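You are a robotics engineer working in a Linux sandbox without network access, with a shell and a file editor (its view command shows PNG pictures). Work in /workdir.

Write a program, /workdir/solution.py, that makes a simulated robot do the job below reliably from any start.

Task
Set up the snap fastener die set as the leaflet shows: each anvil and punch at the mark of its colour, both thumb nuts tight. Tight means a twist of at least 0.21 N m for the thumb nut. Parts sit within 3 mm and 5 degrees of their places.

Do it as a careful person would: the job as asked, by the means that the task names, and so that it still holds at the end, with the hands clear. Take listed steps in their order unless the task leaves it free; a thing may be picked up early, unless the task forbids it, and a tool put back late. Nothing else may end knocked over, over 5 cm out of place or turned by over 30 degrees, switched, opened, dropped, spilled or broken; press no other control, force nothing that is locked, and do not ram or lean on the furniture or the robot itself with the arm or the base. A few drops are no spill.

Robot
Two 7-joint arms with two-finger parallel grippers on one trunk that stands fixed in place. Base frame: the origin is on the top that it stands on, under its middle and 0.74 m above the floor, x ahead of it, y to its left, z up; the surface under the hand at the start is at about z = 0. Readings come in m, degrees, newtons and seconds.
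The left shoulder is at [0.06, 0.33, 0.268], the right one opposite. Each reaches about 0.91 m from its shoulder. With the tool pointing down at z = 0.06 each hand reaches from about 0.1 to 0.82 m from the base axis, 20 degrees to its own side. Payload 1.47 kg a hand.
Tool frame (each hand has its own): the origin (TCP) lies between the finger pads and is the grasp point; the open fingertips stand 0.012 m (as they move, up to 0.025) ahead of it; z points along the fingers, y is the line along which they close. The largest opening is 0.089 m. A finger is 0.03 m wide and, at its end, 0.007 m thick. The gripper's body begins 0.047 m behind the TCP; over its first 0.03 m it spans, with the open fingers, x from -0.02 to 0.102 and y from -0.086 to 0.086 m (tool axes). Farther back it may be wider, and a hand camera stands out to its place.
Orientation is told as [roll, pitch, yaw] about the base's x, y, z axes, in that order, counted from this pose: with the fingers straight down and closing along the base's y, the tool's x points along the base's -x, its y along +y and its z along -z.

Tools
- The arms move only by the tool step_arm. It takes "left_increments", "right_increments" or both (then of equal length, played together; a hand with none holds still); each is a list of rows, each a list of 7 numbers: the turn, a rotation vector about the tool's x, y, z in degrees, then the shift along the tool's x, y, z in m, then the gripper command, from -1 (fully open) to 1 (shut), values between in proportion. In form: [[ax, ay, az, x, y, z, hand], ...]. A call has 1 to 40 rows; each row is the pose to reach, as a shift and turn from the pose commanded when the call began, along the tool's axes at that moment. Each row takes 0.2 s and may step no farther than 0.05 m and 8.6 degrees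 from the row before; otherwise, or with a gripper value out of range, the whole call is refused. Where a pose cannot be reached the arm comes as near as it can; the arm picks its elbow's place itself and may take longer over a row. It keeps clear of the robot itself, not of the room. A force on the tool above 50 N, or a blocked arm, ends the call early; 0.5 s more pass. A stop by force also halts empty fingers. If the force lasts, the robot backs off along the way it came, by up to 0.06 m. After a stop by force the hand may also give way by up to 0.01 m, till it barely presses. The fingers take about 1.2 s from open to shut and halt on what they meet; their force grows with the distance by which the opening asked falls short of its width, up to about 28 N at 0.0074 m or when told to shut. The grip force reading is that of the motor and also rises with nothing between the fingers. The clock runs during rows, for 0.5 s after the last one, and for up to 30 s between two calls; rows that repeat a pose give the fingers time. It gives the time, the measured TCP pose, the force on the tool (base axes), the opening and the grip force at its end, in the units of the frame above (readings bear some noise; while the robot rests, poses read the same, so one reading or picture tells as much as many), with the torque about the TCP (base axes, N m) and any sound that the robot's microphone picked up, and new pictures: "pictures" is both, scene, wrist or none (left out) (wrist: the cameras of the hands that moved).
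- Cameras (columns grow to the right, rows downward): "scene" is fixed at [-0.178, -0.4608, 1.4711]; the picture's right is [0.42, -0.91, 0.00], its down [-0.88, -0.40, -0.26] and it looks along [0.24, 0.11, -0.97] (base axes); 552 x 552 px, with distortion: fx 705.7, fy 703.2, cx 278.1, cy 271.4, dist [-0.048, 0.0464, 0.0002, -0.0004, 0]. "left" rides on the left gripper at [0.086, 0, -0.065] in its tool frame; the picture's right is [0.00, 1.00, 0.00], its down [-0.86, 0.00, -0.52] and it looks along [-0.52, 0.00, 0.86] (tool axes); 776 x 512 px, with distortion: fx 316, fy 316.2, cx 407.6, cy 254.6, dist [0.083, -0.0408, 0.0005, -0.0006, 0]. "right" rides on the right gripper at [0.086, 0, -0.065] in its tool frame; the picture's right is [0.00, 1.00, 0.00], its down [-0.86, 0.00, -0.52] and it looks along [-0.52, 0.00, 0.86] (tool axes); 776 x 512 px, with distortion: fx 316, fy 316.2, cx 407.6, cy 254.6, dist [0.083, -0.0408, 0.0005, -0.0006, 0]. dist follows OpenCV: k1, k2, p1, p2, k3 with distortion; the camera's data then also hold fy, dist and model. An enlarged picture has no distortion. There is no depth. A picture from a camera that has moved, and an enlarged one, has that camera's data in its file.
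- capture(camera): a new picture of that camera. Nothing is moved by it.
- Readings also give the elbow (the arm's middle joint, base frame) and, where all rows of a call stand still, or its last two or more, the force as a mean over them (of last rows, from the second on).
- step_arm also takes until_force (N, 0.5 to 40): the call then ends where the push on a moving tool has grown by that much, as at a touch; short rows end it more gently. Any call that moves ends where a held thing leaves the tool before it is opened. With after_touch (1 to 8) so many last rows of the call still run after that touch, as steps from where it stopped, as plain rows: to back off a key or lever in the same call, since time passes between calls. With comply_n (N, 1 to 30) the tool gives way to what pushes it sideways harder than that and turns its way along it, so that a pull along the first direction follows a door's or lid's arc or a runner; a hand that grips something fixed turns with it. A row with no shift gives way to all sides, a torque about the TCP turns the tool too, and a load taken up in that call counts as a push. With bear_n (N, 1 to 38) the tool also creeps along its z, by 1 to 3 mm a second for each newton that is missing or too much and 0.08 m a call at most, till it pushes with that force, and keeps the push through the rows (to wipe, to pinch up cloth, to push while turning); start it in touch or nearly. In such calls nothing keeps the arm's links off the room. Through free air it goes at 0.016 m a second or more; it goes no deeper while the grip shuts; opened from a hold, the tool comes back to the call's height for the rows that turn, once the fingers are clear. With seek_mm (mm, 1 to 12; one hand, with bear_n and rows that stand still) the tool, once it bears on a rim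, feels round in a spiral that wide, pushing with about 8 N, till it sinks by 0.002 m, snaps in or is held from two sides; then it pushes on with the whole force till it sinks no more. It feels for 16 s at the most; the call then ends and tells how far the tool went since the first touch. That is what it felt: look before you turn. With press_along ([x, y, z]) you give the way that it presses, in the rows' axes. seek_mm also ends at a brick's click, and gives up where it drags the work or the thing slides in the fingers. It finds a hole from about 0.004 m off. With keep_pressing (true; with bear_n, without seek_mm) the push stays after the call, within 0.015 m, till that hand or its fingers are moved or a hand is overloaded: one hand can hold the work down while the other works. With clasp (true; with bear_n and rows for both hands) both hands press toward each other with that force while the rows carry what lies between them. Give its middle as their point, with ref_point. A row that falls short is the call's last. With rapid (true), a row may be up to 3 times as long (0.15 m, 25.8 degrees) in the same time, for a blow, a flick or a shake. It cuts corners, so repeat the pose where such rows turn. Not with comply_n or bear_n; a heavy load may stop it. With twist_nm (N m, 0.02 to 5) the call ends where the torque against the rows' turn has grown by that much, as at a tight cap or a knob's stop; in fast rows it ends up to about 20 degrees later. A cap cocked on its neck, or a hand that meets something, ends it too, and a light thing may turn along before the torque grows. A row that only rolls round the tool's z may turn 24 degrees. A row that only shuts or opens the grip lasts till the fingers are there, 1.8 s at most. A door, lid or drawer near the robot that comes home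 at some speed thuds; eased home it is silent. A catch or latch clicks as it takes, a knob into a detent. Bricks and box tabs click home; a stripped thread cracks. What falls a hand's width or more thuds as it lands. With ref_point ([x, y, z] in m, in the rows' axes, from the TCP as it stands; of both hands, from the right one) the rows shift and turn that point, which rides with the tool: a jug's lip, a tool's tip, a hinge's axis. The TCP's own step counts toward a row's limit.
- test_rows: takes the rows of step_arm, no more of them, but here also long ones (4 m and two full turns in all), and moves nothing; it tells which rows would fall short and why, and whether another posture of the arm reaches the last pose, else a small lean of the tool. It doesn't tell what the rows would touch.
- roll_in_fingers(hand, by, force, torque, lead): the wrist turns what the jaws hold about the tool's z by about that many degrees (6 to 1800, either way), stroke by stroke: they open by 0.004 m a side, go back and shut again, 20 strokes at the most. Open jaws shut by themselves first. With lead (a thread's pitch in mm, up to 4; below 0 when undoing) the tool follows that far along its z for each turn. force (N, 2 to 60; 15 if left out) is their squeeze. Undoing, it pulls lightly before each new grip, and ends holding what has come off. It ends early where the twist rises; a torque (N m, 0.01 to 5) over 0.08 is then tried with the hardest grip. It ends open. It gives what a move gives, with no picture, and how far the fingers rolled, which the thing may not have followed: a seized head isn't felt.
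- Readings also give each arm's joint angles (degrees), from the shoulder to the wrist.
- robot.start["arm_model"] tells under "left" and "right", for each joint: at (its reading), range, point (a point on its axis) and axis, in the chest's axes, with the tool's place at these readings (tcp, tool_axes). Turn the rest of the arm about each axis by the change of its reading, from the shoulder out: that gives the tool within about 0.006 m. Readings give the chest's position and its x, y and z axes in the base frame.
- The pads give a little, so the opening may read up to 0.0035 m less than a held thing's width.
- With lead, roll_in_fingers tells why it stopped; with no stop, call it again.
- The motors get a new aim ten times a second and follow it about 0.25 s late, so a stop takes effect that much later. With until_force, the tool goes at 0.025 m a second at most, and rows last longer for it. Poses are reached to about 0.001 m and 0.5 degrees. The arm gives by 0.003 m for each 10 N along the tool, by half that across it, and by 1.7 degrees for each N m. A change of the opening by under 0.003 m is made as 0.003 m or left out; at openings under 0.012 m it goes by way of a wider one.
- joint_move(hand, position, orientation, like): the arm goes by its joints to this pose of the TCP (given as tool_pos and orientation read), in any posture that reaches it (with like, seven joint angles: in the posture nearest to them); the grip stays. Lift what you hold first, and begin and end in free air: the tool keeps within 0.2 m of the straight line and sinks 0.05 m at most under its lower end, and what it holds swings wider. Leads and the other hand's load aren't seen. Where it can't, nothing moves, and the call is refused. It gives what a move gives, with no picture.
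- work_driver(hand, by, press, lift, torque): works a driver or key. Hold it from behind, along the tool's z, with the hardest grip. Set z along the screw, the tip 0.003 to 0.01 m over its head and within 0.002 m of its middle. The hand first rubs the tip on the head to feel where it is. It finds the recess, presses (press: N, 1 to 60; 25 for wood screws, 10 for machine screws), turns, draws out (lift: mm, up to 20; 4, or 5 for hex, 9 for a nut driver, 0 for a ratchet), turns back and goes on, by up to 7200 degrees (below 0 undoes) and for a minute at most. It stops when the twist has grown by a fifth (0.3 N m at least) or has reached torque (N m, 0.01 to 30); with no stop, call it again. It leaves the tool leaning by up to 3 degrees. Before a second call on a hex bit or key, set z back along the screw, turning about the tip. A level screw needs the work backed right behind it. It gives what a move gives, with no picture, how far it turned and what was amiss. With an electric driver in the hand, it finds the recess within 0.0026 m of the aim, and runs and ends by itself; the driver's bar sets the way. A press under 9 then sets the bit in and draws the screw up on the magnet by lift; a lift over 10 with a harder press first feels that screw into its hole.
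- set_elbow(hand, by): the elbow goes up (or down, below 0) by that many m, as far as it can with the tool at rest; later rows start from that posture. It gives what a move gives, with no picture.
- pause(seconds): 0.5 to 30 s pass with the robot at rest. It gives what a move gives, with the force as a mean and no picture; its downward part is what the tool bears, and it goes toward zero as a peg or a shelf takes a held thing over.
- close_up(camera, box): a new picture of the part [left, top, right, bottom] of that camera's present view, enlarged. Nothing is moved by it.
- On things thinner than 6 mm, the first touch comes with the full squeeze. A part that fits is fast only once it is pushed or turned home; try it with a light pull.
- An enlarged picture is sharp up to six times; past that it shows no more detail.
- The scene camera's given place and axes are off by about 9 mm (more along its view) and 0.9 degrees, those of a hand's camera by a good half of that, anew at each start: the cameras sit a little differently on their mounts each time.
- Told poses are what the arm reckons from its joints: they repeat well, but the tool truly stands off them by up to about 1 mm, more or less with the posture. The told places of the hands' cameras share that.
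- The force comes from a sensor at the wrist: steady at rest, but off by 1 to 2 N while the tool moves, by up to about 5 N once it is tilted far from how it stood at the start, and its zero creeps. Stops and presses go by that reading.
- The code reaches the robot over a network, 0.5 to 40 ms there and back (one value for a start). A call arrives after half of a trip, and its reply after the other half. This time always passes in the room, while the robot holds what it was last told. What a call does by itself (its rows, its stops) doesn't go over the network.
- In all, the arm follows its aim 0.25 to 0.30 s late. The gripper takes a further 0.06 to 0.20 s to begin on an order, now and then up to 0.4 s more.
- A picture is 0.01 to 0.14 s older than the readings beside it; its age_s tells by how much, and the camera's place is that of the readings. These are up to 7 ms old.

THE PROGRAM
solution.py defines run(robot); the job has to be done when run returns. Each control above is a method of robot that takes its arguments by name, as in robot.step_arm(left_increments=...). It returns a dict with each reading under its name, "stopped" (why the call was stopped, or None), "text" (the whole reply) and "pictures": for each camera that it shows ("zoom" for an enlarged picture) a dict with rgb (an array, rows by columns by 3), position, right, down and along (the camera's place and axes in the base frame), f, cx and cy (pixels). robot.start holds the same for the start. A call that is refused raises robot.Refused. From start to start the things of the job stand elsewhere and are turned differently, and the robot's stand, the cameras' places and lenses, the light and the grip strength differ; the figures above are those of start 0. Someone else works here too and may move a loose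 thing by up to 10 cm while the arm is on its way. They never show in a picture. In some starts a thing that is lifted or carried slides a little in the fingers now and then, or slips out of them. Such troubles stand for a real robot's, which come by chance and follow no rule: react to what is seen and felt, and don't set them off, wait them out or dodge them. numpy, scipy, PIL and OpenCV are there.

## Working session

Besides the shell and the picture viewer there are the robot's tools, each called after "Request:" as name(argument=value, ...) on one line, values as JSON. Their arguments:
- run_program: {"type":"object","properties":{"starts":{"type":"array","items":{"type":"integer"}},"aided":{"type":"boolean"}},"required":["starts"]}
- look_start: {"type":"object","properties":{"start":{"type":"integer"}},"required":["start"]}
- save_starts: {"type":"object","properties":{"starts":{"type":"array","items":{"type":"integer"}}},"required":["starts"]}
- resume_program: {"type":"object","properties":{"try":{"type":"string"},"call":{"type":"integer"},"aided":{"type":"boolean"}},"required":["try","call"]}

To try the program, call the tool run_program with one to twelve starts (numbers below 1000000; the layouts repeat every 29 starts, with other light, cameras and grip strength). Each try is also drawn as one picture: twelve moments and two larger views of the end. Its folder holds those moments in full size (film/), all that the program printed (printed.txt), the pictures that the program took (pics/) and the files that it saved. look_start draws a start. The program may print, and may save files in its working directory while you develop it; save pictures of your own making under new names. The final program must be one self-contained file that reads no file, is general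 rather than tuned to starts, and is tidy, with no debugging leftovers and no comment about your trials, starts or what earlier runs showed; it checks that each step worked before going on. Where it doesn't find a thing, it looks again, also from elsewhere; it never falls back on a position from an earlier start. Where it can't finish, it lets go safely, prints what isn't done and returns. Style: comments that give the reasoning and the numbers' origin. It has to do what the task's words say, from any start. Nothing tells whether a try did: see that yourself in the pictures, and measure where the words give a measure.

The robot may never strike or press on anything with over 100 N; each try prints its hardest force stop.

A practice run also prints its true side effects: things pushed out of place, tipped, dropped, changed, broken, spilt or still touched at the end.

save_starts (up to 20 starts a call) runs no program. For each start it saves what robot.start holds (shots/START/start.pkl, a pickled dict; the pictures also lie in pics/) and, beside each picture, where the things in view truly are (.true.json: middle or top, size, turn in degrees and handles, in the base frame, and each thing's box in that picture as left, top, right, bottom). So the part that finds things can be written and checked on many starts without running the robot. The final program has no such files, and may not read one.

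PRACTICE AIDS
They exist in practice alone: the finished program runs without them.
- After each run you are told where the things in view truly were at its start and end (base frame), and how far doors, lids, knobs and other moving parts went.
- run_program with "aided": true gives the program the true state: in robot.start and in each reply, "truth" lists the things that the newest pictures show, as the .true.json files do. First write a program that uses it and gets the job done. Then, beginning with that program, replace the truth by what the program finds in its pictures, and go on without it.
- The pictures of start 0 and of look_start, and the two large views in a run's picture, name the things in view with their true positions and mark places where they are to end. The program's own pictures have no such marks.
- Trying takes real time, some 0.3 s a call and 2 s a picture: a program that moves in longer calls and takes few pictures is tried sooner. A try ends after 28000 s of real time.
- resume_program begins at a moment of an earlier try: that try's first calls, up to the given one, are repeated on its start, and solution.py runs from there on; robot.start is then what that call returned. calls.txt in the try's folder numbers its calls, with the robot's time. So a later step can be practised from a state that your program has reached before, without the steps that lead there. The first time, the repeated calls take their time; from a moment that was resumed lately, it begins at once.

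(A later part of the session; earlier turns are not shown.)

Request:
run_program(starts=[319,297,298,300,301,302])

```text
start 319: the program ran to its end; ended at 1996 s after 834 calls; force stops 0; side effects: none; picture: runs/034_start319/film.png
truly, at the start (base frame, m): anvil middle [0.205, 0.06, 0.019], turned -90.0 degrees; punch middle [0.308, -0.072, 0.034], turned 10.0 degrees; urethane spring middle [0.401, -0.296, 0.01], turned 118.0 degrees; anvil middle [0.117, -0.024, 0.013], turned -116.0 degrees; punch middle [0.322, 0.072, 0.01], turned -178.0 degrees; urethane spring middle [0.266, -0.62, 0.01], turned -147.0 degrees; anvil middle [0.115, 0.118, 0.013], turned 78.0 degrees; punch middle [0.285, 0.06, 0.038], turned -90.0 degrees; urethane spring middle [0.263, -0.418, 0.01], turned 123.0 degrees; cloth fence middle [0.377, -0.018, 0.008], turned -91.0 degrees; guide plate middle [0.402, -0.546, 0.01], turned -121.0 degrees; pillar spacer middle [0.377, -0.342, 0.02], turned 172.0 degrees; pillar spacer middle [0.082, -0.502, 0.02], turned -11.0 degrees; finger guard middle [0.375, 0.14, 0.035], turned -90.0 degrees; thumb nut middle [0.261, -0.479, 0.009], turned -33.0 degrees; thumb nut middle [0.141, -0.536, 0.009], turned 103.0 degrees
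truly, at the end (base frame, m): anvil middle [0.245, -0.165, 0.021], turned -165.0 degrees; punch middle [0.245, -0.166, 0.078], turned -40.0 degrees; urethane spring middle [0.244, -0.255, 0.084], turned 179.0 degrees; anvil middle [0.245, -0.21, 0.021], turned -41.0 degrees; punch middle [0.245, -0.21, 0.078], turned 17.0 degrees; urethane spring middle [0.244, -0.165, 0.084], turned -87.0 degrees; anvil middle [0.245, -0.255, 0.021], turned 169.0 degrees; punch middle [0.245, -0.255, 0.078], turned 150.0 degrees; urethane spring middle [0.245, -0.211, 0.084], turned -178.0 degrees; cloth fence middle [0.281, -0.21, 0.028], turned -90.0 degrees; guide plate middle [0.245, -0.21, 0.07], turned -90.0 degrees; pillar spacer middle [0.245, -0.31, 0.04], turned 126.0 degrees; pillar spacer middle [0.245, -0.11, 0.04], turned 48.0 degrees; finger guard middle [0.201, -0.21, 0.06], turned 90.0 degrees; thumb nut middle [0.245, -0.31, 0.083], turned 34.0 degrees; thumb nut middle [0.245, -0.11, 0.083], turned -175.0 degrees
The blue punch: the fingers did not get all the way to it.
The blue punch: the fingers did not get all the way to it.
The blue punch: the fingers did not get all the way to it.
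The blue punch: the fingers did not get all the way to it.
The blue punch: it has slipped out.
The yellow finger guard: it cannot be seated from this grip.
The yellow finger guard: it cannot be seated from this grip.
The yellow finger guard: it cannot be seated from this grip.
The yellow finger guard: it cannot be seated from this grip.
The yellow finger guard: it cannot be seated from this grip.
The die set is set up.

start 297: the program ran to its end; ended at 1351 s after 550 calls; force stops 0; side effects: none; picture: runs/034_start297/film.png
truly, at the start (base frame, m): anvil middle [0.255, 0.11, 0.019], turned -90.0 degrees; punch middle [0.279, 0.014, 0.01], turned -89.0 degrees; urethane spring middle [0.108, -0.196, 0.01], turned -115.0 degrees; anvil middle [0.145, -0.077, 0.013], turned 176.0 degrees; punch middle [0.391, 0.156, 0.01], turned -9.0 degrees; urethane spring middle [0.193, -0.261, 0.01], turned 111.0 degrees; anvil middle [0.171, 0.118, 0.013], turned 52.0 degrees; punch middle [0.335, 0.11, 0.038], turned -90.0 degrees; urethane spring middle [0.206, -0.573, 0.01], turned 52.0 degrees; cloth fence middle [0.507, 0.086, 0.008], turned 0.0 degrees; guide plate middle [0.385, -0.448, 0.01], turned 88.0 degrees; pillar spacer middle [0.437, -0.174, 0.02], turned 57.0 degrees; pillar spacer middle [0.218, -0.484, 0.02], turned 112.0 degrees; finger guard middle [0.425, 0.19, 0.035], turned -90.0 degrees; thumb nut middle [0.097, -0.459, 0.009], turned 148.0 degrees; thumb nut middle [0.25, -0.629, 0.009], turned -87.0 degrees
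truly, at the end (base frame, m): anvil middle [0.295, -0.115, 0.021], turned -105.0 degrees; punch middle [0.295, -0.115, 0.078], turned 90.0 degrees; urethane spring middle [0.295, -0.16, 0.084], turned -69.0 degrees; anvil middle [0.295, -0.16, 0.021], turned 177.0 degrees; punch middle [0.295, -0.16, 0.078], turned -53.0 degrees; urethane spring middle [0.295, -0.205, 0.084], turned 141.0 degrees; anvil middle [0.295, -0.205, 0.021], turned -98.0 degrees; punch middle [0.295, -0.205, 0.078], turned -120.0 degrees; urethane spring middle [0.295, -0.114, 0.084], turned 123.0 degrees; cloth fence middle [0.331, -0.16, 0.028], turned -90.0 degrees; guide plate middle [0.295, -0.16, 0.07], turned 90.0 degrees; pillar spacer middle [0.295, -0.26, 0.04], turned 56.0 degrees; pillar spacer middle [0.295, -0.06, 0.04], turned 150.0 degrees; finger guard middle [0.251, -0.16, 0.06], turned 90.0 degrees; thumb nut middle [0.295, -0.26, 0.083], turned -159.0 degrees; thumb nut middle [0.295, -0.06, 0.083], turned 9.0 degrees
The die set is set up.

start 298: the program ran to its end; ended at 1903 s after 715 calls; force stops 0; side effects: none; picture: runs/034_start298/film.png
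truly, at the start (base frame, m): anvil middle [0.069, 0.164, 0.013], turned -89.0 degrees; punch middle [0.311, 0.106, 0.01], turned -45.0 degrees; urethane spring middle [0.144, -0.129, 0.01], turned -20.0 degrees; anvil middle [0.085, 0.049, 0.013], turned 87.0 degrees; punch middle [0.311, 0.253, 0.032], turned -26.0 degrees; urethane spring middle [0.203, -0.381, 0.01], turned 150.0 degrees; anvil middle [0.222, 0.299, 0.013], turned 31.0 degrees; punch middle [0.24, 0.22, 0.01], turned 3.0 degrees; urethane spring middle [0.242, -0.434, 0.01], turned 64.0 degrees; cloth fence middle [0.365, -0.078, 0.008], turned -69.0 degrees; guide plate middle [0.376, -0.314, 0.01], turned -90.0 degrees; pillar spacer middle [0.271, -0.288, 0.02], turned -2.0 degrees; pillar spacer middle [0.428, -0.199, 0.02], turned 71.0 degrees; finger guard middle [0.375, 0.29, 0.035], turned -90.0 degrees; thumb nut middle [0.318, -0.345, 0.009], turned 20.0 degrees; thumb nut middle [0.401, -0.506, 0.009], turned -148.0 degrees
truly, at the end (base frame, m): anvil middle [0.245, -0.015, 0.021], turned 168.0 degrees; punch middle [0.245, -0.015, 0.078], turned 69.0 degrees; urethane spring middle [0.246, -0.06, 0.084], turned -21.0 degrees; anvil middle [0.245, -0.06, 0.021], turned 101.0 degrees; punch middle [0.246, -0.059, 0.078], turned -19.0 degrees; urethane spring middle [0.244, -0.015, 0.084], turned 149.0 degrees; anvil middle [0.245, -0.105, 0.021], turned 47.0 degrees; punch middle [0.307, -0.294, 0.01], turned 139.0 degrees; urethane spring middle [0.258, -0.081, 0.036], turned 16.0 degrees; cloth fence middle [0.281, -0.061, 0.028], turned -90.0 degrees; guide plate middle [0.245, -0.059, 0.07], turned -90.0 degrees; pillar spacer middle [0.245, -0.16, 0.04], turned -1.0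 degrees; pillar spacer middle [0.245, 0.04, 0.04], turned 102.0 degrees; finger guard middle [0.375, 0.29, 0.035], turned -90.0 degrees; thumb nut middle [0.245, -0.16, 0.083], turned 59.0 degrees; thumb nut middle [0.245, 0.04, 0.083], turned -51.0 degrees
The orange urethane spring: the fingers missed it.
The green punch: it cannot be seated from this grip.
The orange urethane spring: there is no way to grip it.
The orange urethane spring: there is no way to grip it.
The orange urethane spring: there is no way to grip it.
The orange urethane spring: there is no way to grip it.
The orange urethane spring: there is no way to grip it.
The orange urethane spring: there is no way to grip it.
The orange urethane spring: there is no way to grip it.
The orange urethane spring: there is no way to grip it.
The orange urethane spring: there is no way to grip it.
The orange urethane spring: there is no way to grip it.
Giving up: the urethane spring will not go to its place.
Not done: 1 x urethane spring, 1 x punch, 1 x finger guard

start 300: the program ran to its end; ended at 1418 s after 600 calls; force stops 0; side effects: none; picture: runs/034_start300/film.png
truly, at the start (base frame, m): anvil middle [0.255, 0.26, 0.019], turned -90.0 degrees; punch middle [0.337, 0.146, 0.01], turned 127.0 degrees; urethane spring middle [0.384, 0.037, 0.01], turned -112.0 degrees; anvil middle [0.256, 0.142, 0.011], turned 18.0 degrees; punch middle [0.376, 0.345, 0.01], turned 148.0 degrees; urethane spring middle [0.349, -0.176, 0.01], turned -99.0 degrees; anvil middle [0.255, 0.31, 0.019], turned -90.0 degrees; punch middle [0.295, 0.281, 0.01], turned 178.0 degrees; urethane spring middle [0.33, -0.238, 0.01], turned 17.0 degrees; cloth fence middle [0.133, -0.055, 0.008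], turned 55.0 degrees; guide plate middle [0.443, -0.137, 0.01], turned 84.0 degrees; pillar spacer middle [0.434, 0.034, 0.02], turned 34.0 degrees; pillar spacer middle [0.292, -0.408, 0.02], turned -151.0 degrees; finger guard middle [0.425, 0.34, 0.035], turned -90.0 degrees; thumb nut middle [0.223, -0.269, 0.009], turned 83.0 degrees; thumb nut middle [0.368, -0.355, 0.009], turned 169.0 degrees
truly, at the end (base frame, m): anvil middle [0.295, 0.035, 0.021], turned -105.0 degrees; punch middle [0.295, 0.035, 0.078], turned -67.0 degrees; urethane spring middle [0.295, -0.055, 0.084], turned -123.0 degrees; anvil middle [0.295, -0.01, 0.021], turned -123.0 degrees; punch middle [0.295, -0.01, 0.078], turned 66.0 degrees; urethane spring middle [0.296, -0.01, 0.084], turned -69.0 degrees; anvil middle [0.295, -0.055, 0.021], turned -62.0 degrees; punch middle [0.296, -0.055, 0.078], turned -99.0 degrees; urethane spring middle [0.295, 0.034, 0.084], turned 17.0 degrees; cloth fence middle [0.331, -0.01, 0.028], turned 90.0 degrees; guide plate middle [0.295, -0.011, 0.07], turned 90.0 degrees; pillar spacer middle [0.295, -0.11, 0.04], turned 5.0 degrees; pillar spacer middle [0.295, 0.09, 0.04], turned 179.0 degrees; finger guard middle [0.251, -0.01, 0.06], turned -90.0 degrees; thumb nut middle [0.295, -0.11, 0.083], turned 44.0 degrees; thumb nut middle [0.295, 0.09, 0.083], turned -105.0 degrees
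The die set is set up.

start 301: the program ran to its end; ended at 610 s after 222 calls; force stops 0; side effects: none; picture: runs/034_start301/film.png
truly, at the start (base frame, m): anvil middle [0.255, 0.41, 0.019], turned -90.0 degrees; punch middle [0.369, 0.241, 0.01], turned 159.0 degrees; urethane spring middle [0.308, -0.224, 0.01], turned -111.0 degrees; anvil middle [0.23, 0.326, 0.013], turned 163.0 degrees; punch middle [0.335, 0.46, 0.038], turned -90.0 degrees; urethane spring middle [0.116, -0.161, 0.01], turned -72.0 degrees; anvil middle [0.287, 0.459, 0.013], turned -138.0 degrees; punch middle [0.335, 0.41, 0.038], turned -90.0 degrees; urethane spring middle [0.403, -0.004, 0.01], turned -10.0 degrees; cloth fence middle [0.425, 0.252, 0.008], turned -95.0 degrees; guide plate middle [0.466, -0.164, 0.01], turned -12.0 degrees; pillar spacer middle [0.195, 0.033, 0.02], turned -37.0 degrees; pillar spacer middle [0.4, 0.122, 0.02], turned -162.0 degrees; finger guard middle [0.425, 0.49, 0.035], turned -90.0 degrees; thumb nut middle [0.111, -0.06, 0.009], turned -154.0 degrees; thumb nut middle [0.376, -0.318, 0.009], turned 6.0 degrees
truly, at the end (base frame, m): anvil middle [0.255, 0.41, 0.019], turned -90.0 degrees; punch middle [0.369, 0.241, 0.01], turned 159.0 degrees; urethane spring middle [0.308, -0.224, 0.01], turned -111.0 degrees; anvil middle [0.295, 0.14, 0.021], turned 177.0 degrees; punch middle [0.335, 0.46, 0.038], turned -90.0 degrees; urethane spring middle [0.116, -0.161, 0.01], turned -72.0 degrees; anvil middle [0.295, 0.095, 0.021], turned 175.0 degrees; punch middle [0.335, 0.41, 0.038], turned -90.0 degrees; urethane spring middle [0.403, -0.004, 0.01], turned -10.0 degrees; cloth fence middle [0.425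, 0.252, 0.008], turned -95.0 degrees; guide plate middle [0.466, -0.164, 0.01], turned -12.0 degrees; pillar spacer middle [0.195, 0.033, 0.02], turned -37.0 degrees; pillar spacer middle [0.4, 0.122, 0.02], turned -162.0 degrees; finger guard middle [0.425, 0.49, 0.035], turned -90.0 degrees; thumb nut middle [0.111, -0.06, 0.009], turned -154.0 degrees; thumb nut middle [0.376, -0.318, 0.009], turned 6.0 degrees
The red anvil: there is no way to grip it.
The red anvil: there is no way to grip it.
The red anvil: there is no way to grip it.
The red anvil: there is no way to grip it.
The red anvil: there is no way to grip it.
The red anvil: there is no way to grip it.
The red anvil: there is no way to grip it.
The red anvil: there is no way to grip it.
The red anvil: there is no way to grip it.
The red anvil: there is no way to grip it.
The red anvil: there is no way to grip it.
The red anvil: there is no way to grip it.
Giving up: the anvil will not go to its place.
Not done: 1 x anvil, 1 x cloth fence, 2 x pillar spacer, 1 x guide plate, 2 x thumb nut, 3 x urethane spring, 3 x punch, 1 x finger guard

start 302: the program ran to its end; ended at 44 s after 6 calls; force stops 0; side effects: none; picture: runs/034_start302/film.png
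truly, at the start (base frame, m): anvil middle [0.255, 0.31, 0.019], turned -90.0 degrees; punch middle [0.314, 0.221, 0.01], turned -102.0 degrees; urethane spring middle [0.516, -0.27, 0.01], turned 30.0 degrees; anvil middle [0.092, 0.171, 0.013], turned -146.0 degrees; punch middle [0.293, 0.357, 0.01], turned -7.0 degrees; urethane spring middle [0.184, -0.144, 0.01], turned -132.0 degrees; anvil middle [0.224, 0.375, 0.013], turned 141.0 degrees; punch middle [0.381, 0.293, 0.01], turned 30.0 degrees; urethane spring middle [0.106, -0.219, 0.01], turned -95.0 degrees; cloth fence middle [0.446, 0.168, 0.008], turned 108.0 degrees; guide plate middle [0.403, -0.149, 0.01], turned -94.0 degrees; pillar spacer middle [0.16, -0.002, 0.02], turned -94.0 degrees; pillar spacer middle [0.349, -0.15, 0.02], turned -84.0 degrees; finger guard middle [0.425, 0.39, 0.035], turned -90.0 degrees; thumb nut middle [0.118, -0.138, 0.009], turned 132.0 degrees; thumb nut middle [0.292, -0.214, 0.009], turned 150.0 degrees
truly, at the end (base frame, m): anvil middle [0.255, 0.31, 0.019], turned -90.0 degrees; punch middle [0.314, 0.221, 0.01], turned -102.0 degrees; urethane spring middle [0.516, -0.27, 0.01], turned 30.0 degrees; anvil middle [0.092, 0.171, 0.013], turned -146.0 degrees; punch middle [0.293, 0.357, 0.01], turned -7.0 degrees; urethane spring middle [0.184, -0.144, 0.01], turned -132.0 degrees; anvil middle [0.224, 0.375, 0.013], turned 141.0 degrees; punch middle [0.381, 0.293, 0.01], turned 30.0 degrees; urethane spring middle [0.106, -0.219, 0.01], turned -95.0 degrees; cloth fence middle [0.446, 0.168, 0.008], turned 108.0 degrees; guide plate middle [0.403, -0.149, 0.01], turned -94.0 degrees; pillar spacer middle [0.16, -0.002, 0.02], turned -94.0 degrees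; pillar spacer middle [0.349, -0.15, 0.02], turned -84.0 degrees; finger guard middle [0.425, 0.39, 0.035], turned -90.0 degrees; thumb nut middle [0.118, -0.138, 0.009], turned 132.0 degrees; thumb nut middle [0.292, -0.214, 0.009], turned 150.0 degrees
Giving up: the shoe is not to be seen.
Not done: 3 x anvil, 1 x cloth fence, 2 x pillar spacer, 1 x guide plate, 2 x thumb nut, 3 x urethane spring, 3 x punch, 1 x finger guard
```

```bash
cd /workdir; cat runs/034_start302/calls.txt | cut -c1-400; ls runs/034_start302 runs/034_start302/pics; cat dev/mk.sh dev/run_work.py dev/log.py dev/sm.sh dev/off.py dev/t47.py
```

```text
1 1.1 s joint_move
2 3.6 s joint_move
3 6.1 s joint_move
4 7.8 s joint_move
5 39.6 s step_arm
6 44.0 s joint_move
runs/034_start302:
calls.txt
film
film.png
pics
printed.txt
solution.py

runs/034_start302/pics:
000_left.json
000_left.png
000_right.json
000_right.png
000_scene.json
000_scene.png
#!/bin/bash
# usage: mk.sh runner [checkpoint]
cd /workdir; (cat src/*.py dev/log.py; echo "import os"; echo "CK='${2:+/workdir/runs/$2}'"; cat dev/$1.py) > solution.py; python3 -m py_compile solution.py

def run(robot):
    ck=CK if robot.start["t"]>1 else None
    if ck:
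        s0=pickle.load(open(os.path.dirname(ck)+'/start.pkl','rb'))
        for k in s0: robot.start.setdefault(k,s0[k])
    pickle.dump({k:v for k,v in robot.start.items() if k not in('pictures','truth')},open('start.pkl','wb'))
    b=Fitter(robot); _B.append(b)
    try:
        if ck: restore(b,pickle.load(open(ck,'rb')))
        else: b.survey()
        b.assemble()
    except Exception:
        log(traceback.format_exc()); checkpoint(b,'failed')
    b.stand_clear()
    log('END', [(k.name,n) for k,n in b.due()]); print('due',[(k.name,n) for k,n in b.due()])

import pickle, time, traceback
np.set_printoptions(suppress=True,precision=2,linewidth=220)
_LOG=open('log.txt','w'); _CALLS=open('replies.txt','w')
_VIEWS=[]; _T0=time.time(); _N=[0]
def log(*a):
    print(f'[{time.time()-_T0:4.0f}s c{_N[0]} #{len(_VIEWS)}]',*a,file=_LOG); _LOG.flush()
def six(T):
    d=difference(np.eye(4),T); return np.r_[np.degrees(d[:3]),d[3:]*1e3]
def log_call(arm,control,args,reply):
    _N[0]+=1
    a={k:(v if 'increments' not in k else (len(v),np.round(v[-1],4).tolist())) for k,v in args.items() if k not in('like',)}
    keys=tuple(k+':' for k in reply)
    extra=[l for l in reply['text'].split('\n') if not l.startswith(('left_','right_','chest','t:','stopped')) and 'joints allow' not in l and 'of its own' not in l]
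    n=arm.name
    print(_N[0],n,control,a if control not in('joint_move','close_up') else '',[reply.get(f'{n}_{k}') for k in('tool_pos','ft_force','wrist_torque','opening')],reply['stopped'] if 'stopped' in reply else '',extra,file=_CALLS); _CALLS.flush()
    if control not in('close_up','capture') and extra and any(w in ' '.join(extra) for w in('thud','left the','slip','crack','click')): log('   !!',extra)
def keep(view,tag,**extra):
    n=len(_VIEWS)
    _VIEWS.append(dict(tag=tag,n=n,hand=view.arm.name,told=view.told,focus=view.focus,centre=view.centre,lens=view.lens,tool=view.tool,opening=view.arm.width if view.arm.held else view.arm.opening,held=bool(view.arm.held),other_held=bool(view.arm.other.held),other=view.arm.other.T,other_opening=view.arm.other.opening,mount=view.arm.mount,q=view.arm.q,links=[(b.middles,b.radii) for b in view.links],white=view.arm.white,sum=int(view.rgb.astype(np.int64).sum()),
        state=state(_B[0]) if _B else None,**extra))
    with open('views.pkl','ab') as fh: pickle.dump(_VIEWS[-1:],fh)
_B=[]
_SH=dict(STAND=STAND.shape,UNSEEN=UNSEEN.shape,SHOE=SHOE,LEAFLET=LEAFLET,WALL=WALL,R0=RACKS[0],R1=RACKS[1],HOLDER=HOLDER)
def state(b):
    return dict(n=_N[0],parts=[(p.kind.name,p.colour,p.T,p.seat) for p in b.parts],fixtures=[([k for k in _SH if _SH[k] is f.shape][0],f.T) for f in b.fixtures],marks=b.marks,tight=set(b.tight),failures=list(b.failures),
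      arms=[dict(mount=a.mount,shoe=a.shoe,white=a.white,command=a.command,aim=a.aim,width=a.width,grasp=a.grasp,rest=a.rest,T=a.T,q=a.q,opening=a.opening,parked=a.parked,held=b.parts.index(a.held) if a.held in b.parts else None) for a in b.arms])
def checkpoint(b,tag):
    pickle.dump(state(b),open(f'ck{_N[0]}.pkl','wb')); log('== checkpoint',_N[0],tag)
def restore(b,s,live=True):
    K={k.name:k for k in STEPS}; _N[0]=s['n']; b.marks=s['marks']; b.parts=[]; b.tight=set(s.get('tight',())); b.failures=list(s.get('failures',()))
    for n,c,T,seat in s['parts']: b.parts.append(Part(K[n],c,T)); b.parts[-1].seat=seat
    b.fixtures=[Body(_SH[k],T) for k,T in s['fixtures']]; b.shoe=[f for f in b.fixtures if f.shape is SHOE][0]
    for a,d in zip(b.arms,s['arms']):
        for k in ('mount','shoe','white','command','aim','width','grasp','rest','parked')+(() if live else('T','q','opening')):
            if k in d: setattr(a,k,d[k])
        a.held=None if d['held'] is None else b.parts[d['held']]
        if live: a.picture()
def log_posture(arm,q):
    if np.abs(arm.q-q).max()>8: log('   posture off',arm.name,arm.q,q)
def true_off(part,T):
    tr=_VIEWS[-1].get('truth')
    if not tr: return ''
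    tr=tr['things'] if isinstance(tr,dict) else tr
    c=carry(T,(part.shape.low*(1,1,0)+part.shape.high)/2)
    t=min((t for t in tr if t['name']==part.kind.name),key=lambda t:norm(t['centre']-c),default=None)
    return 'no truth' if t is None else f"TRUE-EST {np.round((t['centre']-c)*1e3,1)} tilt {t.get('tilt')} vs {angle(T[:3,2],UP):.0f}"
#!/bin/bash
# one-line-per-event summary of runs
for r in "$@"; do echo "## $r $(tail -1 /workdir/runs/$r/log.txt | cut -c1-150)"; grep -E "TROUBLE|refused|shove|gone|Error|Stuck|False|seek|!!| far " /workdir/runs/$r/log.txt | sed -E 's/^\[ *[0-9]+s /[/; s/  +/ /g; s/~+\^*//; s/\^+//' | cut -c1-${W:-130} | head -${N:-14}; done
import pickle,glob,json,os,time,types,sys
from util import *
_src=''.join(open('/workdir/src/'+f).read() for f in sorted(os.listdir('/workdir/src')) if f.endswith('.py'))
open('/tmp/all.py','w').write(_src)
def log(*a): print(*a)
exec(compile(_src,'/tmp/all.py','exec'))
np.set_printoptions(suppress=True,precision=2,linewidth=200)
def load(run,mounts=False):
    run=run if run.startswith('/') else '/workdir/runs/'+run
    meta=[]
    with open(run+'/views.pkl','rb') as fh:
        while fh.peek(1): meta+=pickle.load(fh)
    arms={h:types.SimpleNamespace(name=h,mount=np.eye(4)) for h in('left','right')}
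    files=[f for f in sorted(glob.glob(run+'/pics/*.png'),key=lambda f:int(os.path.basename(f).split('_')[0])) if not os.path.basename(f).startswith('000')]
    out=[];k=0
    for m in meta:
        while k<len(files):
            rgb=cv2.imread(files[k])[...,::-1]; k+=1
            if int(rgb.astype(np.int64).sum())==m['sum']: break
        else: print('missing picture',m['n']); break
        v=View.__new__(View); v.arm=arms[m['hand']]; v.rgb=np.ascontiguousarray(rgb); v.size=np.array(rgb.shape[1::-1])
        for a in('told','focus','centre','lens','tool','tag'): setattr(v,a,m[a])
        v.hands=[Body(hand_shape(round(m['opening']*1e3)-4*m.get('held',0),False),m['tool']),Body(hand_shape(round(m['other_opening']*1e3)-4*m.get('other_held',0)),m['other'])]
        v.links=[Balls(*b) for b in m.get('links',[])]
        if m.get('white') is not None: v.arm.white=m['white']
        v.meta=m; v.file=files[k-1]; out.append(v)
        if mounts: arms[m['hand']].mount=m['mount']
    return out,arms
def draw(view,bodies,im=None,col=(255,255,0),gamma=0.7,others=(),pitch=None):
    if im is None: im=(255*(view.rgb/255.)**gamma).astype(np.uint8)
    for b in bodies:
        P,_=b.shape.outline(carry(inv(b.T),view.eye),pitch or 5/view.scale(b.T[:3,3])); P=carry(b.T,P)
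        P=P[view.shows(P,list(bodies)+list(others))]
        for u in view.project(P): cv2.circle(im,tuple(int(x) for x in np.round(u*8)),6,col,-1,cv2.LINE_AA,3)
    return im
def flip(im): return np.ascontiguousarray(im[::-1,::-1])
def rect(view,T,ur,vr,res=0.0001,step=5):
    p=dict(position=view.eye,right=view.T[:3,0],down=view.T[:3,1],along=view.T[:3,2],f=view.focus[0],fy=view.focus[1],cx=view.centre[0],cy=view.centre[1],dist=view.lens,rgb=view.rgb)
    return plane(p,T[:3,3],T[:3,0],T[:3,1],ur,vr,res,step)
def six(T): 
    d=difference(np.eye(4),T); return np.r_[np.degrees(d[:3]),d[3:]*1e3]
def load_cal(run):
    views,arms=load(run); d,out=pickle.load(open('/workdir/dev/cal.pkl','rb')); S,m=out[run]
    for h in arms: arms[h].mount=m[h]
    return views,S
def gam(im,g=0.7): return (255*(im/255.)**g).astype(np.uint8)

def load2(run):
    views,arms=load(run); out=pickle.load(open('/workdir/runs/'+run+'/cal.pkl','rb'))
    for h in arms: arms[h].mount=out[h][1]
    return views,out['left'][0]
def load3(run):
    views,arms=load(run,True); return views
def world(run):
    w=pickle.load(open('/workdir/runs/'+run+'/world.pkl','rb'))
    K={k.name:k for k in STEPS}
    parts=[Part(K[n],c,T) for n,c,T in w['parts']]
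    sh=[STAND.shape,SHOE,LEAFLET,WALL,RACKS[1],RACKS[0],HOLDER]
    return [Body(s,T) for s,T in zip(sh,w['fixtures'])],parts,w
def tint(v,c): 
    im=gam(v.rgb); m=v.masks[c]>0; im[m]=im[m]//2+np.array([0,100,100],np.uint8); return im
_SH=dict(STAND=STAND.shape,UNSEEN=UNSEEN.shape,SHOE=SHOE,LEAFLET=LEAFLET,WALL=WALL,R0=RACKS[0],R1=RACKS[1],HOLDER=HOLDER)
def bodies_of(s):
    K={k.name:k for k in STEPS}; P=[]
    for n,c,T,seat in s['parts']: P.append(Part(K[n],c,T)); P[-1].seat=seat
    return [Body(_SH[k],T) for k,T in s['fixtures']],P
def pic(V,i,after=True):
    """picture i with the model as it was at the next picture (after its fit) or before"""
    F,P=bodies_of(V[min(i+1,len(V)-1) if after else i].meta['state'])
    return label(flip(draw(V[i],F[1:2]+F[4:]+P)),i)
class FakeRobot:
    class Refused(Exception): pass
    def __init__(s,run): s.start=pickle.load(open(f'/workdir/runs/{run}/start.pkl','rb'))
def bench(run,s):
    if isinstance(s,int): s=pickle.load(open(f'/workdir/runs/{run}/ck{s}.pkl','rb'))
    b=Fitter(FakeRobot(run)); b.fixtures,b.parts=bodies_of(s); b.marks=s['marks']; b.shoe=b.fixtures[1]
    for a,d in zip(b.arms,s['arms']):
        for k in ('mount','shoe','white','command','aim','width','grasp','rest','T','q','opening','parked'):
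            if k in d: setattr(a,k,d[k])
        a.held=None if d['held'] is None else b.parts[d['held']]
    return b
from off import *
import off; off.log_posture=lambda *a: None
class R:
    class Refused(Exception): pass
    def __init__(s,n): s.start=pickle.load(open(f'/workdir/shots/{n}/start.pkl','rb'))
def swing(self,T,q): self.stand(T,q); self.aim=T
Arm.swing=swing
if __name__=='__main__':
  b=Fitter(R(290)); left,right=b.arms
  try: b.park(right); print('parked',right.q,right.T[:3,3])
  except Trouble as e: print('park',e)
  left.travel_to_any([viewpoint(np.array([0.25, 0, 0]), 0.42, 8, h) for h in HEADINGS],np.abs(HEADINGS)); print(left.q)
  middle=np.array([0.245,-0.21,0.02]); aside=np.arange(-45,46,15)
  for heading, slant in ((0, 20), (90, 35), (180, 20), (270, 35), (45, 15), (315, 15), (135, 15),(225, 15), (0, 35), (90, 15), (270, 15)):
    tools=np.array([viewpoint(middle, 0.3, slant, heading + h) for h in aside])
    qs=[left.chain.postures(t,8) for t in tools]
    print(heading,slant,left.hand_room(tools),[len(q) and round(left.link_room(q).max(),3) for q in qs])
    try: left.travel_to_any(tools,2*abs(aside)); print('   ok',carry(left.T,CAMERA))
    except Trouble as e: print('  ',e)
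```

View /workdir/runs/034_start302/film.png

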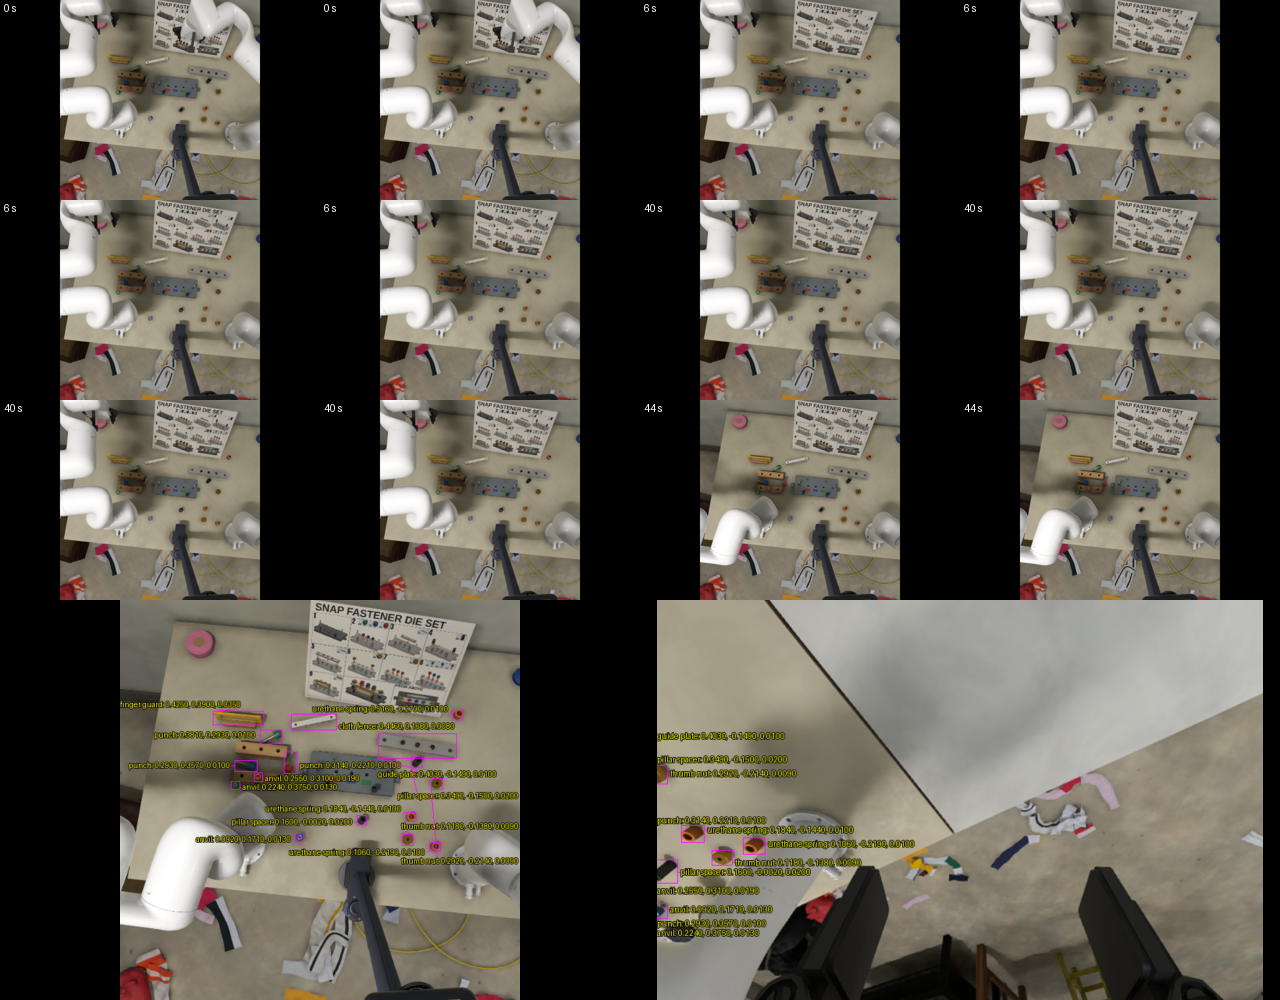

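Request:
save_starts(starts=[302,301,298,319])

```text
shots/302: start.pkl, pics/000_scene.true.json, pics/000_right.true.json, pics/000_left.true.json
shots/301: start.pkl, pics/000_scene.true.json, pics/000_right.true.json, pics/000_left.true.json
shots/298: start.pkl, pics/000_scene.true.json, pics/000_right.true.json, pics/000_left.true.json
shots/319: start.pkl, pics/000_scene.true.json, pics/000_right.true.json, pics/000_left.true.json
```

```bash
cd /workdir && cat src/b_models.py
```

```text
@functools.lru_cache(64)
def hand_shape(opening_mm, camera=True):
    """The gripper in its tool frame, measured in pictures from the other hand."""
    h, tip = opening_mm / 2, fingertip(opening_mm * MM) / MM
    solids = [box(52, 103, (-80, -46)), box(72, 100, (-155, -80)), box((-58, -30), 40, (-118, -78))]
    for s in (-1, 1):
        solids += [box(32, (s * h, s * (h + 6.5)), (tip - 40, tip)),
                   box(17, (s * (h + 6), s * (h + 13)), (tip - 44, tip - 10)),
                   box(28, (s * (h + 1), s * (h + 14)), (tip - 70, tip - 40)),
                   box(14, (s * (h + 13), s * (h + 24)), (tip - 70, tip - 47)),
                   box(14, (s * (h + 24), s * min(h + 51, 86)), (tip - 88, tip - 58))]
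    if camera:
        solids += [box((30, 72), 12, (-126, -88)), box((68, 108), 28, (-99, -68))]
    return Shape(solids)


def fingertip(opening):
    """How far the fingertips stand ahead of the TCP. They swing on links of 55 mm, from
    12 mm when open to 25 mm at an opening of 18 mm."""
    return np.sqrt(0.055 ** 2 - (opening / 2 - 0.009) ** 2) - 0.030


# The robot's stand: its foot with the plate on it, and the pole that leans backward from there.
STAND = Body(Shape([rod(110, (0, 90)), box((-130, 70), 80, (80, 115)),
                    box((-300, 0), (-150, 150), (400, 900)), box((-150, 25), 110, (100, 400))]),
             pose())

# The die set. All sizes were measured by fitting edges to calibrated close-ups. The shoe's frame
# lies in the middle of its top face, with x away from the marks and y along the row of holes.
STATIONS = (-45, 0, 45)         # y of the three holes, marks and bushes
PILLARS = (-100, 100)
DIE_COLOURS = ('red', 'green', 'blue')
SHOE_HEIGHT = 20 * MM
SHOE = Shape(
    [box(109.8, 249.7, (-19.8, 0))]
    + [solid for s in (-1, 1) for solid in (
        rod(12, (0, 51.5), 0, s * 100), rod(8, (51.5, 67.4), 0, s * 100),       # pillar and stud
        rod(4.9, (0, 20), 35.5, s * 54.6),                                      # fence pin
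        box((-50.9, -47.1), (s * 62.2, s * 71), (0, 35.7)),                     # slotted post
        box((-41, -37.2), (s * 62.2, s * 71), (0, 35.7)),
        box((-50.9, -37.2), (s * 71, s * 76.3), (0, 35.7)),
        box((-47.1, -41), (s * 62.2, s * 71), (0, 10)),                         # the slot's floor
        box(23.5, (s * 124.85, s * 146.5), (-19.8, -15)))],                     # ear
    [line for y in STATIONS for line in (ring(9.9, 0, 0, y), box((-31, -17), (y - 15, y + 15), 0))])
MARKS = np.array([(-24, y, 0) for y in STATIONS]) * MM

# What else stands on the table: the wooden racks, and the wooden holder of the guard.
RACKS = [Shape([box(34, 149.5, (0, height))], [ring(bore, height, 0, y) for y in (-50, 0, 50)])
         for height, bore in ((18, 9.6), (40, 11))]
HOLDER, HOLDER_FLOOR = Shape([box((s * 3, s * 18), 99, (0, 20)) for s in (-1, 1)]), 5 * MM

# The leaflet leans back by 28 degrees. Its box covers the prop behind it, and in front the 4 mm
# by which its fit may be off. The wall begins behind the prop.
LEAFLET, LEAFLET_LEAN = Shape([box((-4, 60), 440, (0, 305))]), turn('y', 28)
WALL = Shape([box((190, 400), 3000, (0, 1500))])
# Till the table has been surveyed, anything may be as high as a standing punch, and the far
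# side of the table as high as the leaflet.
UNSEEN = Body(Shape([box((0, 800), 2000, (0, 85)), box((520, 800), 2000, (0, 280)),
                     box((650, 800), 2000, (0, 900))]), pose())


class Kind:
    """A sort of part. Its frame lies at the end that goes in first, with z up when it is seated.

    zones: where it can be gripped across its x, as (z from, z to, width) in mm; the first of
        them is the coloured body of a round part.
    seats: the places of its frame on the shoe, in mm.
    entry: how far above its seat it first meets the shoe or a part on it, in mm."""

    def __init__(self, name, colours, shape, zones, seats, entry, is_round=True, two_ends=False):
        self.name, self.colours, self.shape, self.is_round = name, colours, shape, is_round
        self.zones, self.entry = np.array(zones) * MM, entry * MM
        self.seats = [shift(*np.array(seat) * MM) for seat in seats]
        self.middle = self.zones[0, :2].mean() * UP
        self.flip = shift(z=shape.low[2] + shape.high[2]) @ turn('x', 180) if two_ends else None
        # The poses in its own frame in which it is the same thing again.
        self.spins = np.array([turn('z', a) for a in range(0, 360, 15 if is_round else 180)])
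        self.twins = np.r_[self.spins, self.flip @ self.spins] if two_ends else self.spins


ANVIL = Kind('anvil', DIE_COLOURS,
             Shape([rod(21.95, (12, 26)), rod(9.6, (1.2, 12))], [ring(7, 0)]),
             [(12, 26, 22), (1, 12, 9.6)], [(0, y, -12) for y in STATIONS], 12)
FENCE = Kind('cloth fence', ('white',),
             Shape([box(16, 136, (0, 15.8))], [ring(7, z, 0, y) for y in (-55, 55) for z in (0, 15.8)]),
             [(0, 16, 16)], [(35.5, 0, 0)], 20, is_round=False, two_ends=True)
SPACER = Kind('pillar spacer', ('black',),
              Shape([rod(21.95, (0.2, 39.8))], [ring(12.8, 0), ring(12.8, 40)]),
              [(0, 40, 22)], [(0, y, 0) for y in PILLARS], 67.5, two_ends=True)
PLATE = Kind('guide plate', ('white',),
             Shape([box(36, 232, (0, 14))] + [rod(14.7, (14, 19), 0, y) for y in STATIONS],
                   [ring(11.6, 19, 0, y) for y in STATIONS]
                   + [ring(13, z, 0, y) for y in PILLARS for z in (0, 14)]),
             [(0, 14, 36)], [(0, 0, 40)], 27.5, is_round=False)
NUT = Kind('thumb nut', ('yellow',),
           Shape([rod(29.5, (6, 17)), rod(19.5, (0, 6))], [ring(8.6, 0), ring(8.6, 17)]),
           [(6, 17, 29.5), (0, 6, 19.5)], [(0, y, 61) for y in PILLARS], 6.5)
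THREAD = 7 * MM                 # from where a nut first rests on its stud down to the plate
SPRING = Kind('urethane spring', ('orange',),
              Shape([rod(24.9, (0, 20))], [ring(15.9, 0), ring(15.9, 20)]),
              [(0, 20, 25)], [(0, y, 54) for y in STATIONS], 5, two_ends=True)
PUNCH = Kind('punch', DIE_COLOURS,
             Shape([rod(24.8, (50, 65.2)), rod(9.6, (1.2, 50))], [ring(6.6, 0)], [rod(12, (65.2, 67.7))]),
             [(50, 65, 25), (2, 50, 9.6)], [(0, y, 24) for y in STATIONS], 50)
GUARD = Kind('finger guard', ('yellow',),
             Shape([], [box(4.6, 139.5, (0, 60)), box(4.6, 111.5, (14, 46))],
                   [box(4.6, 139.5, (0, 14)), box(4.6, 139.5, (46, 60)),
                    box(4.6, (55.7, 69.7), (0, 60)), box(4.6, (-69.7, -55.7), (0, 60))]),
             [(46, 60, 4.6)], [(-44, 0, 10)], 26, is_round=False, two_ends=True)
STEPS = (ANVIL, FENCE, SPACER, PLATE, NUT, SPRING, PUNCH, GUARD)        # the leaflet's order


class Part(Body):
    def __init__(self, kind, colour, T):
        super().__init__(kind.shape, T)
        self.kind, self.colour = kind, colour
        self.seat = None                    # the number of its seat, once it sits there

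    @property
    def middle(self):
        return carry(self.T, self.kind.middle)

    @property
    def points(self):
        return carry(self.T, self.shape.skin[::3])

    def sits_at(self, seat):
        """Whether it is at this pose, by the task's 3 mm and 5 degrees less the error of a fit."""
        poses, centre = seat @ self.kind.twins, [(self.shape.low + self.shape.high) / 2]
        off = norm(carry(poses, centre)[:, 0] - carry(self.T, centre), axis=-1)
        askew = np.max([angle(poses[:, :3, axis], self.T[:3, axis])
                        for axis in ([2] if self.kind.is_round else [1, 2])], 0)
        return bool(np.any((off < 2.6 * MM) & (askew < 4)))

    def __str__(self):
        return f'{self.colour} {self.kind.name}'
```

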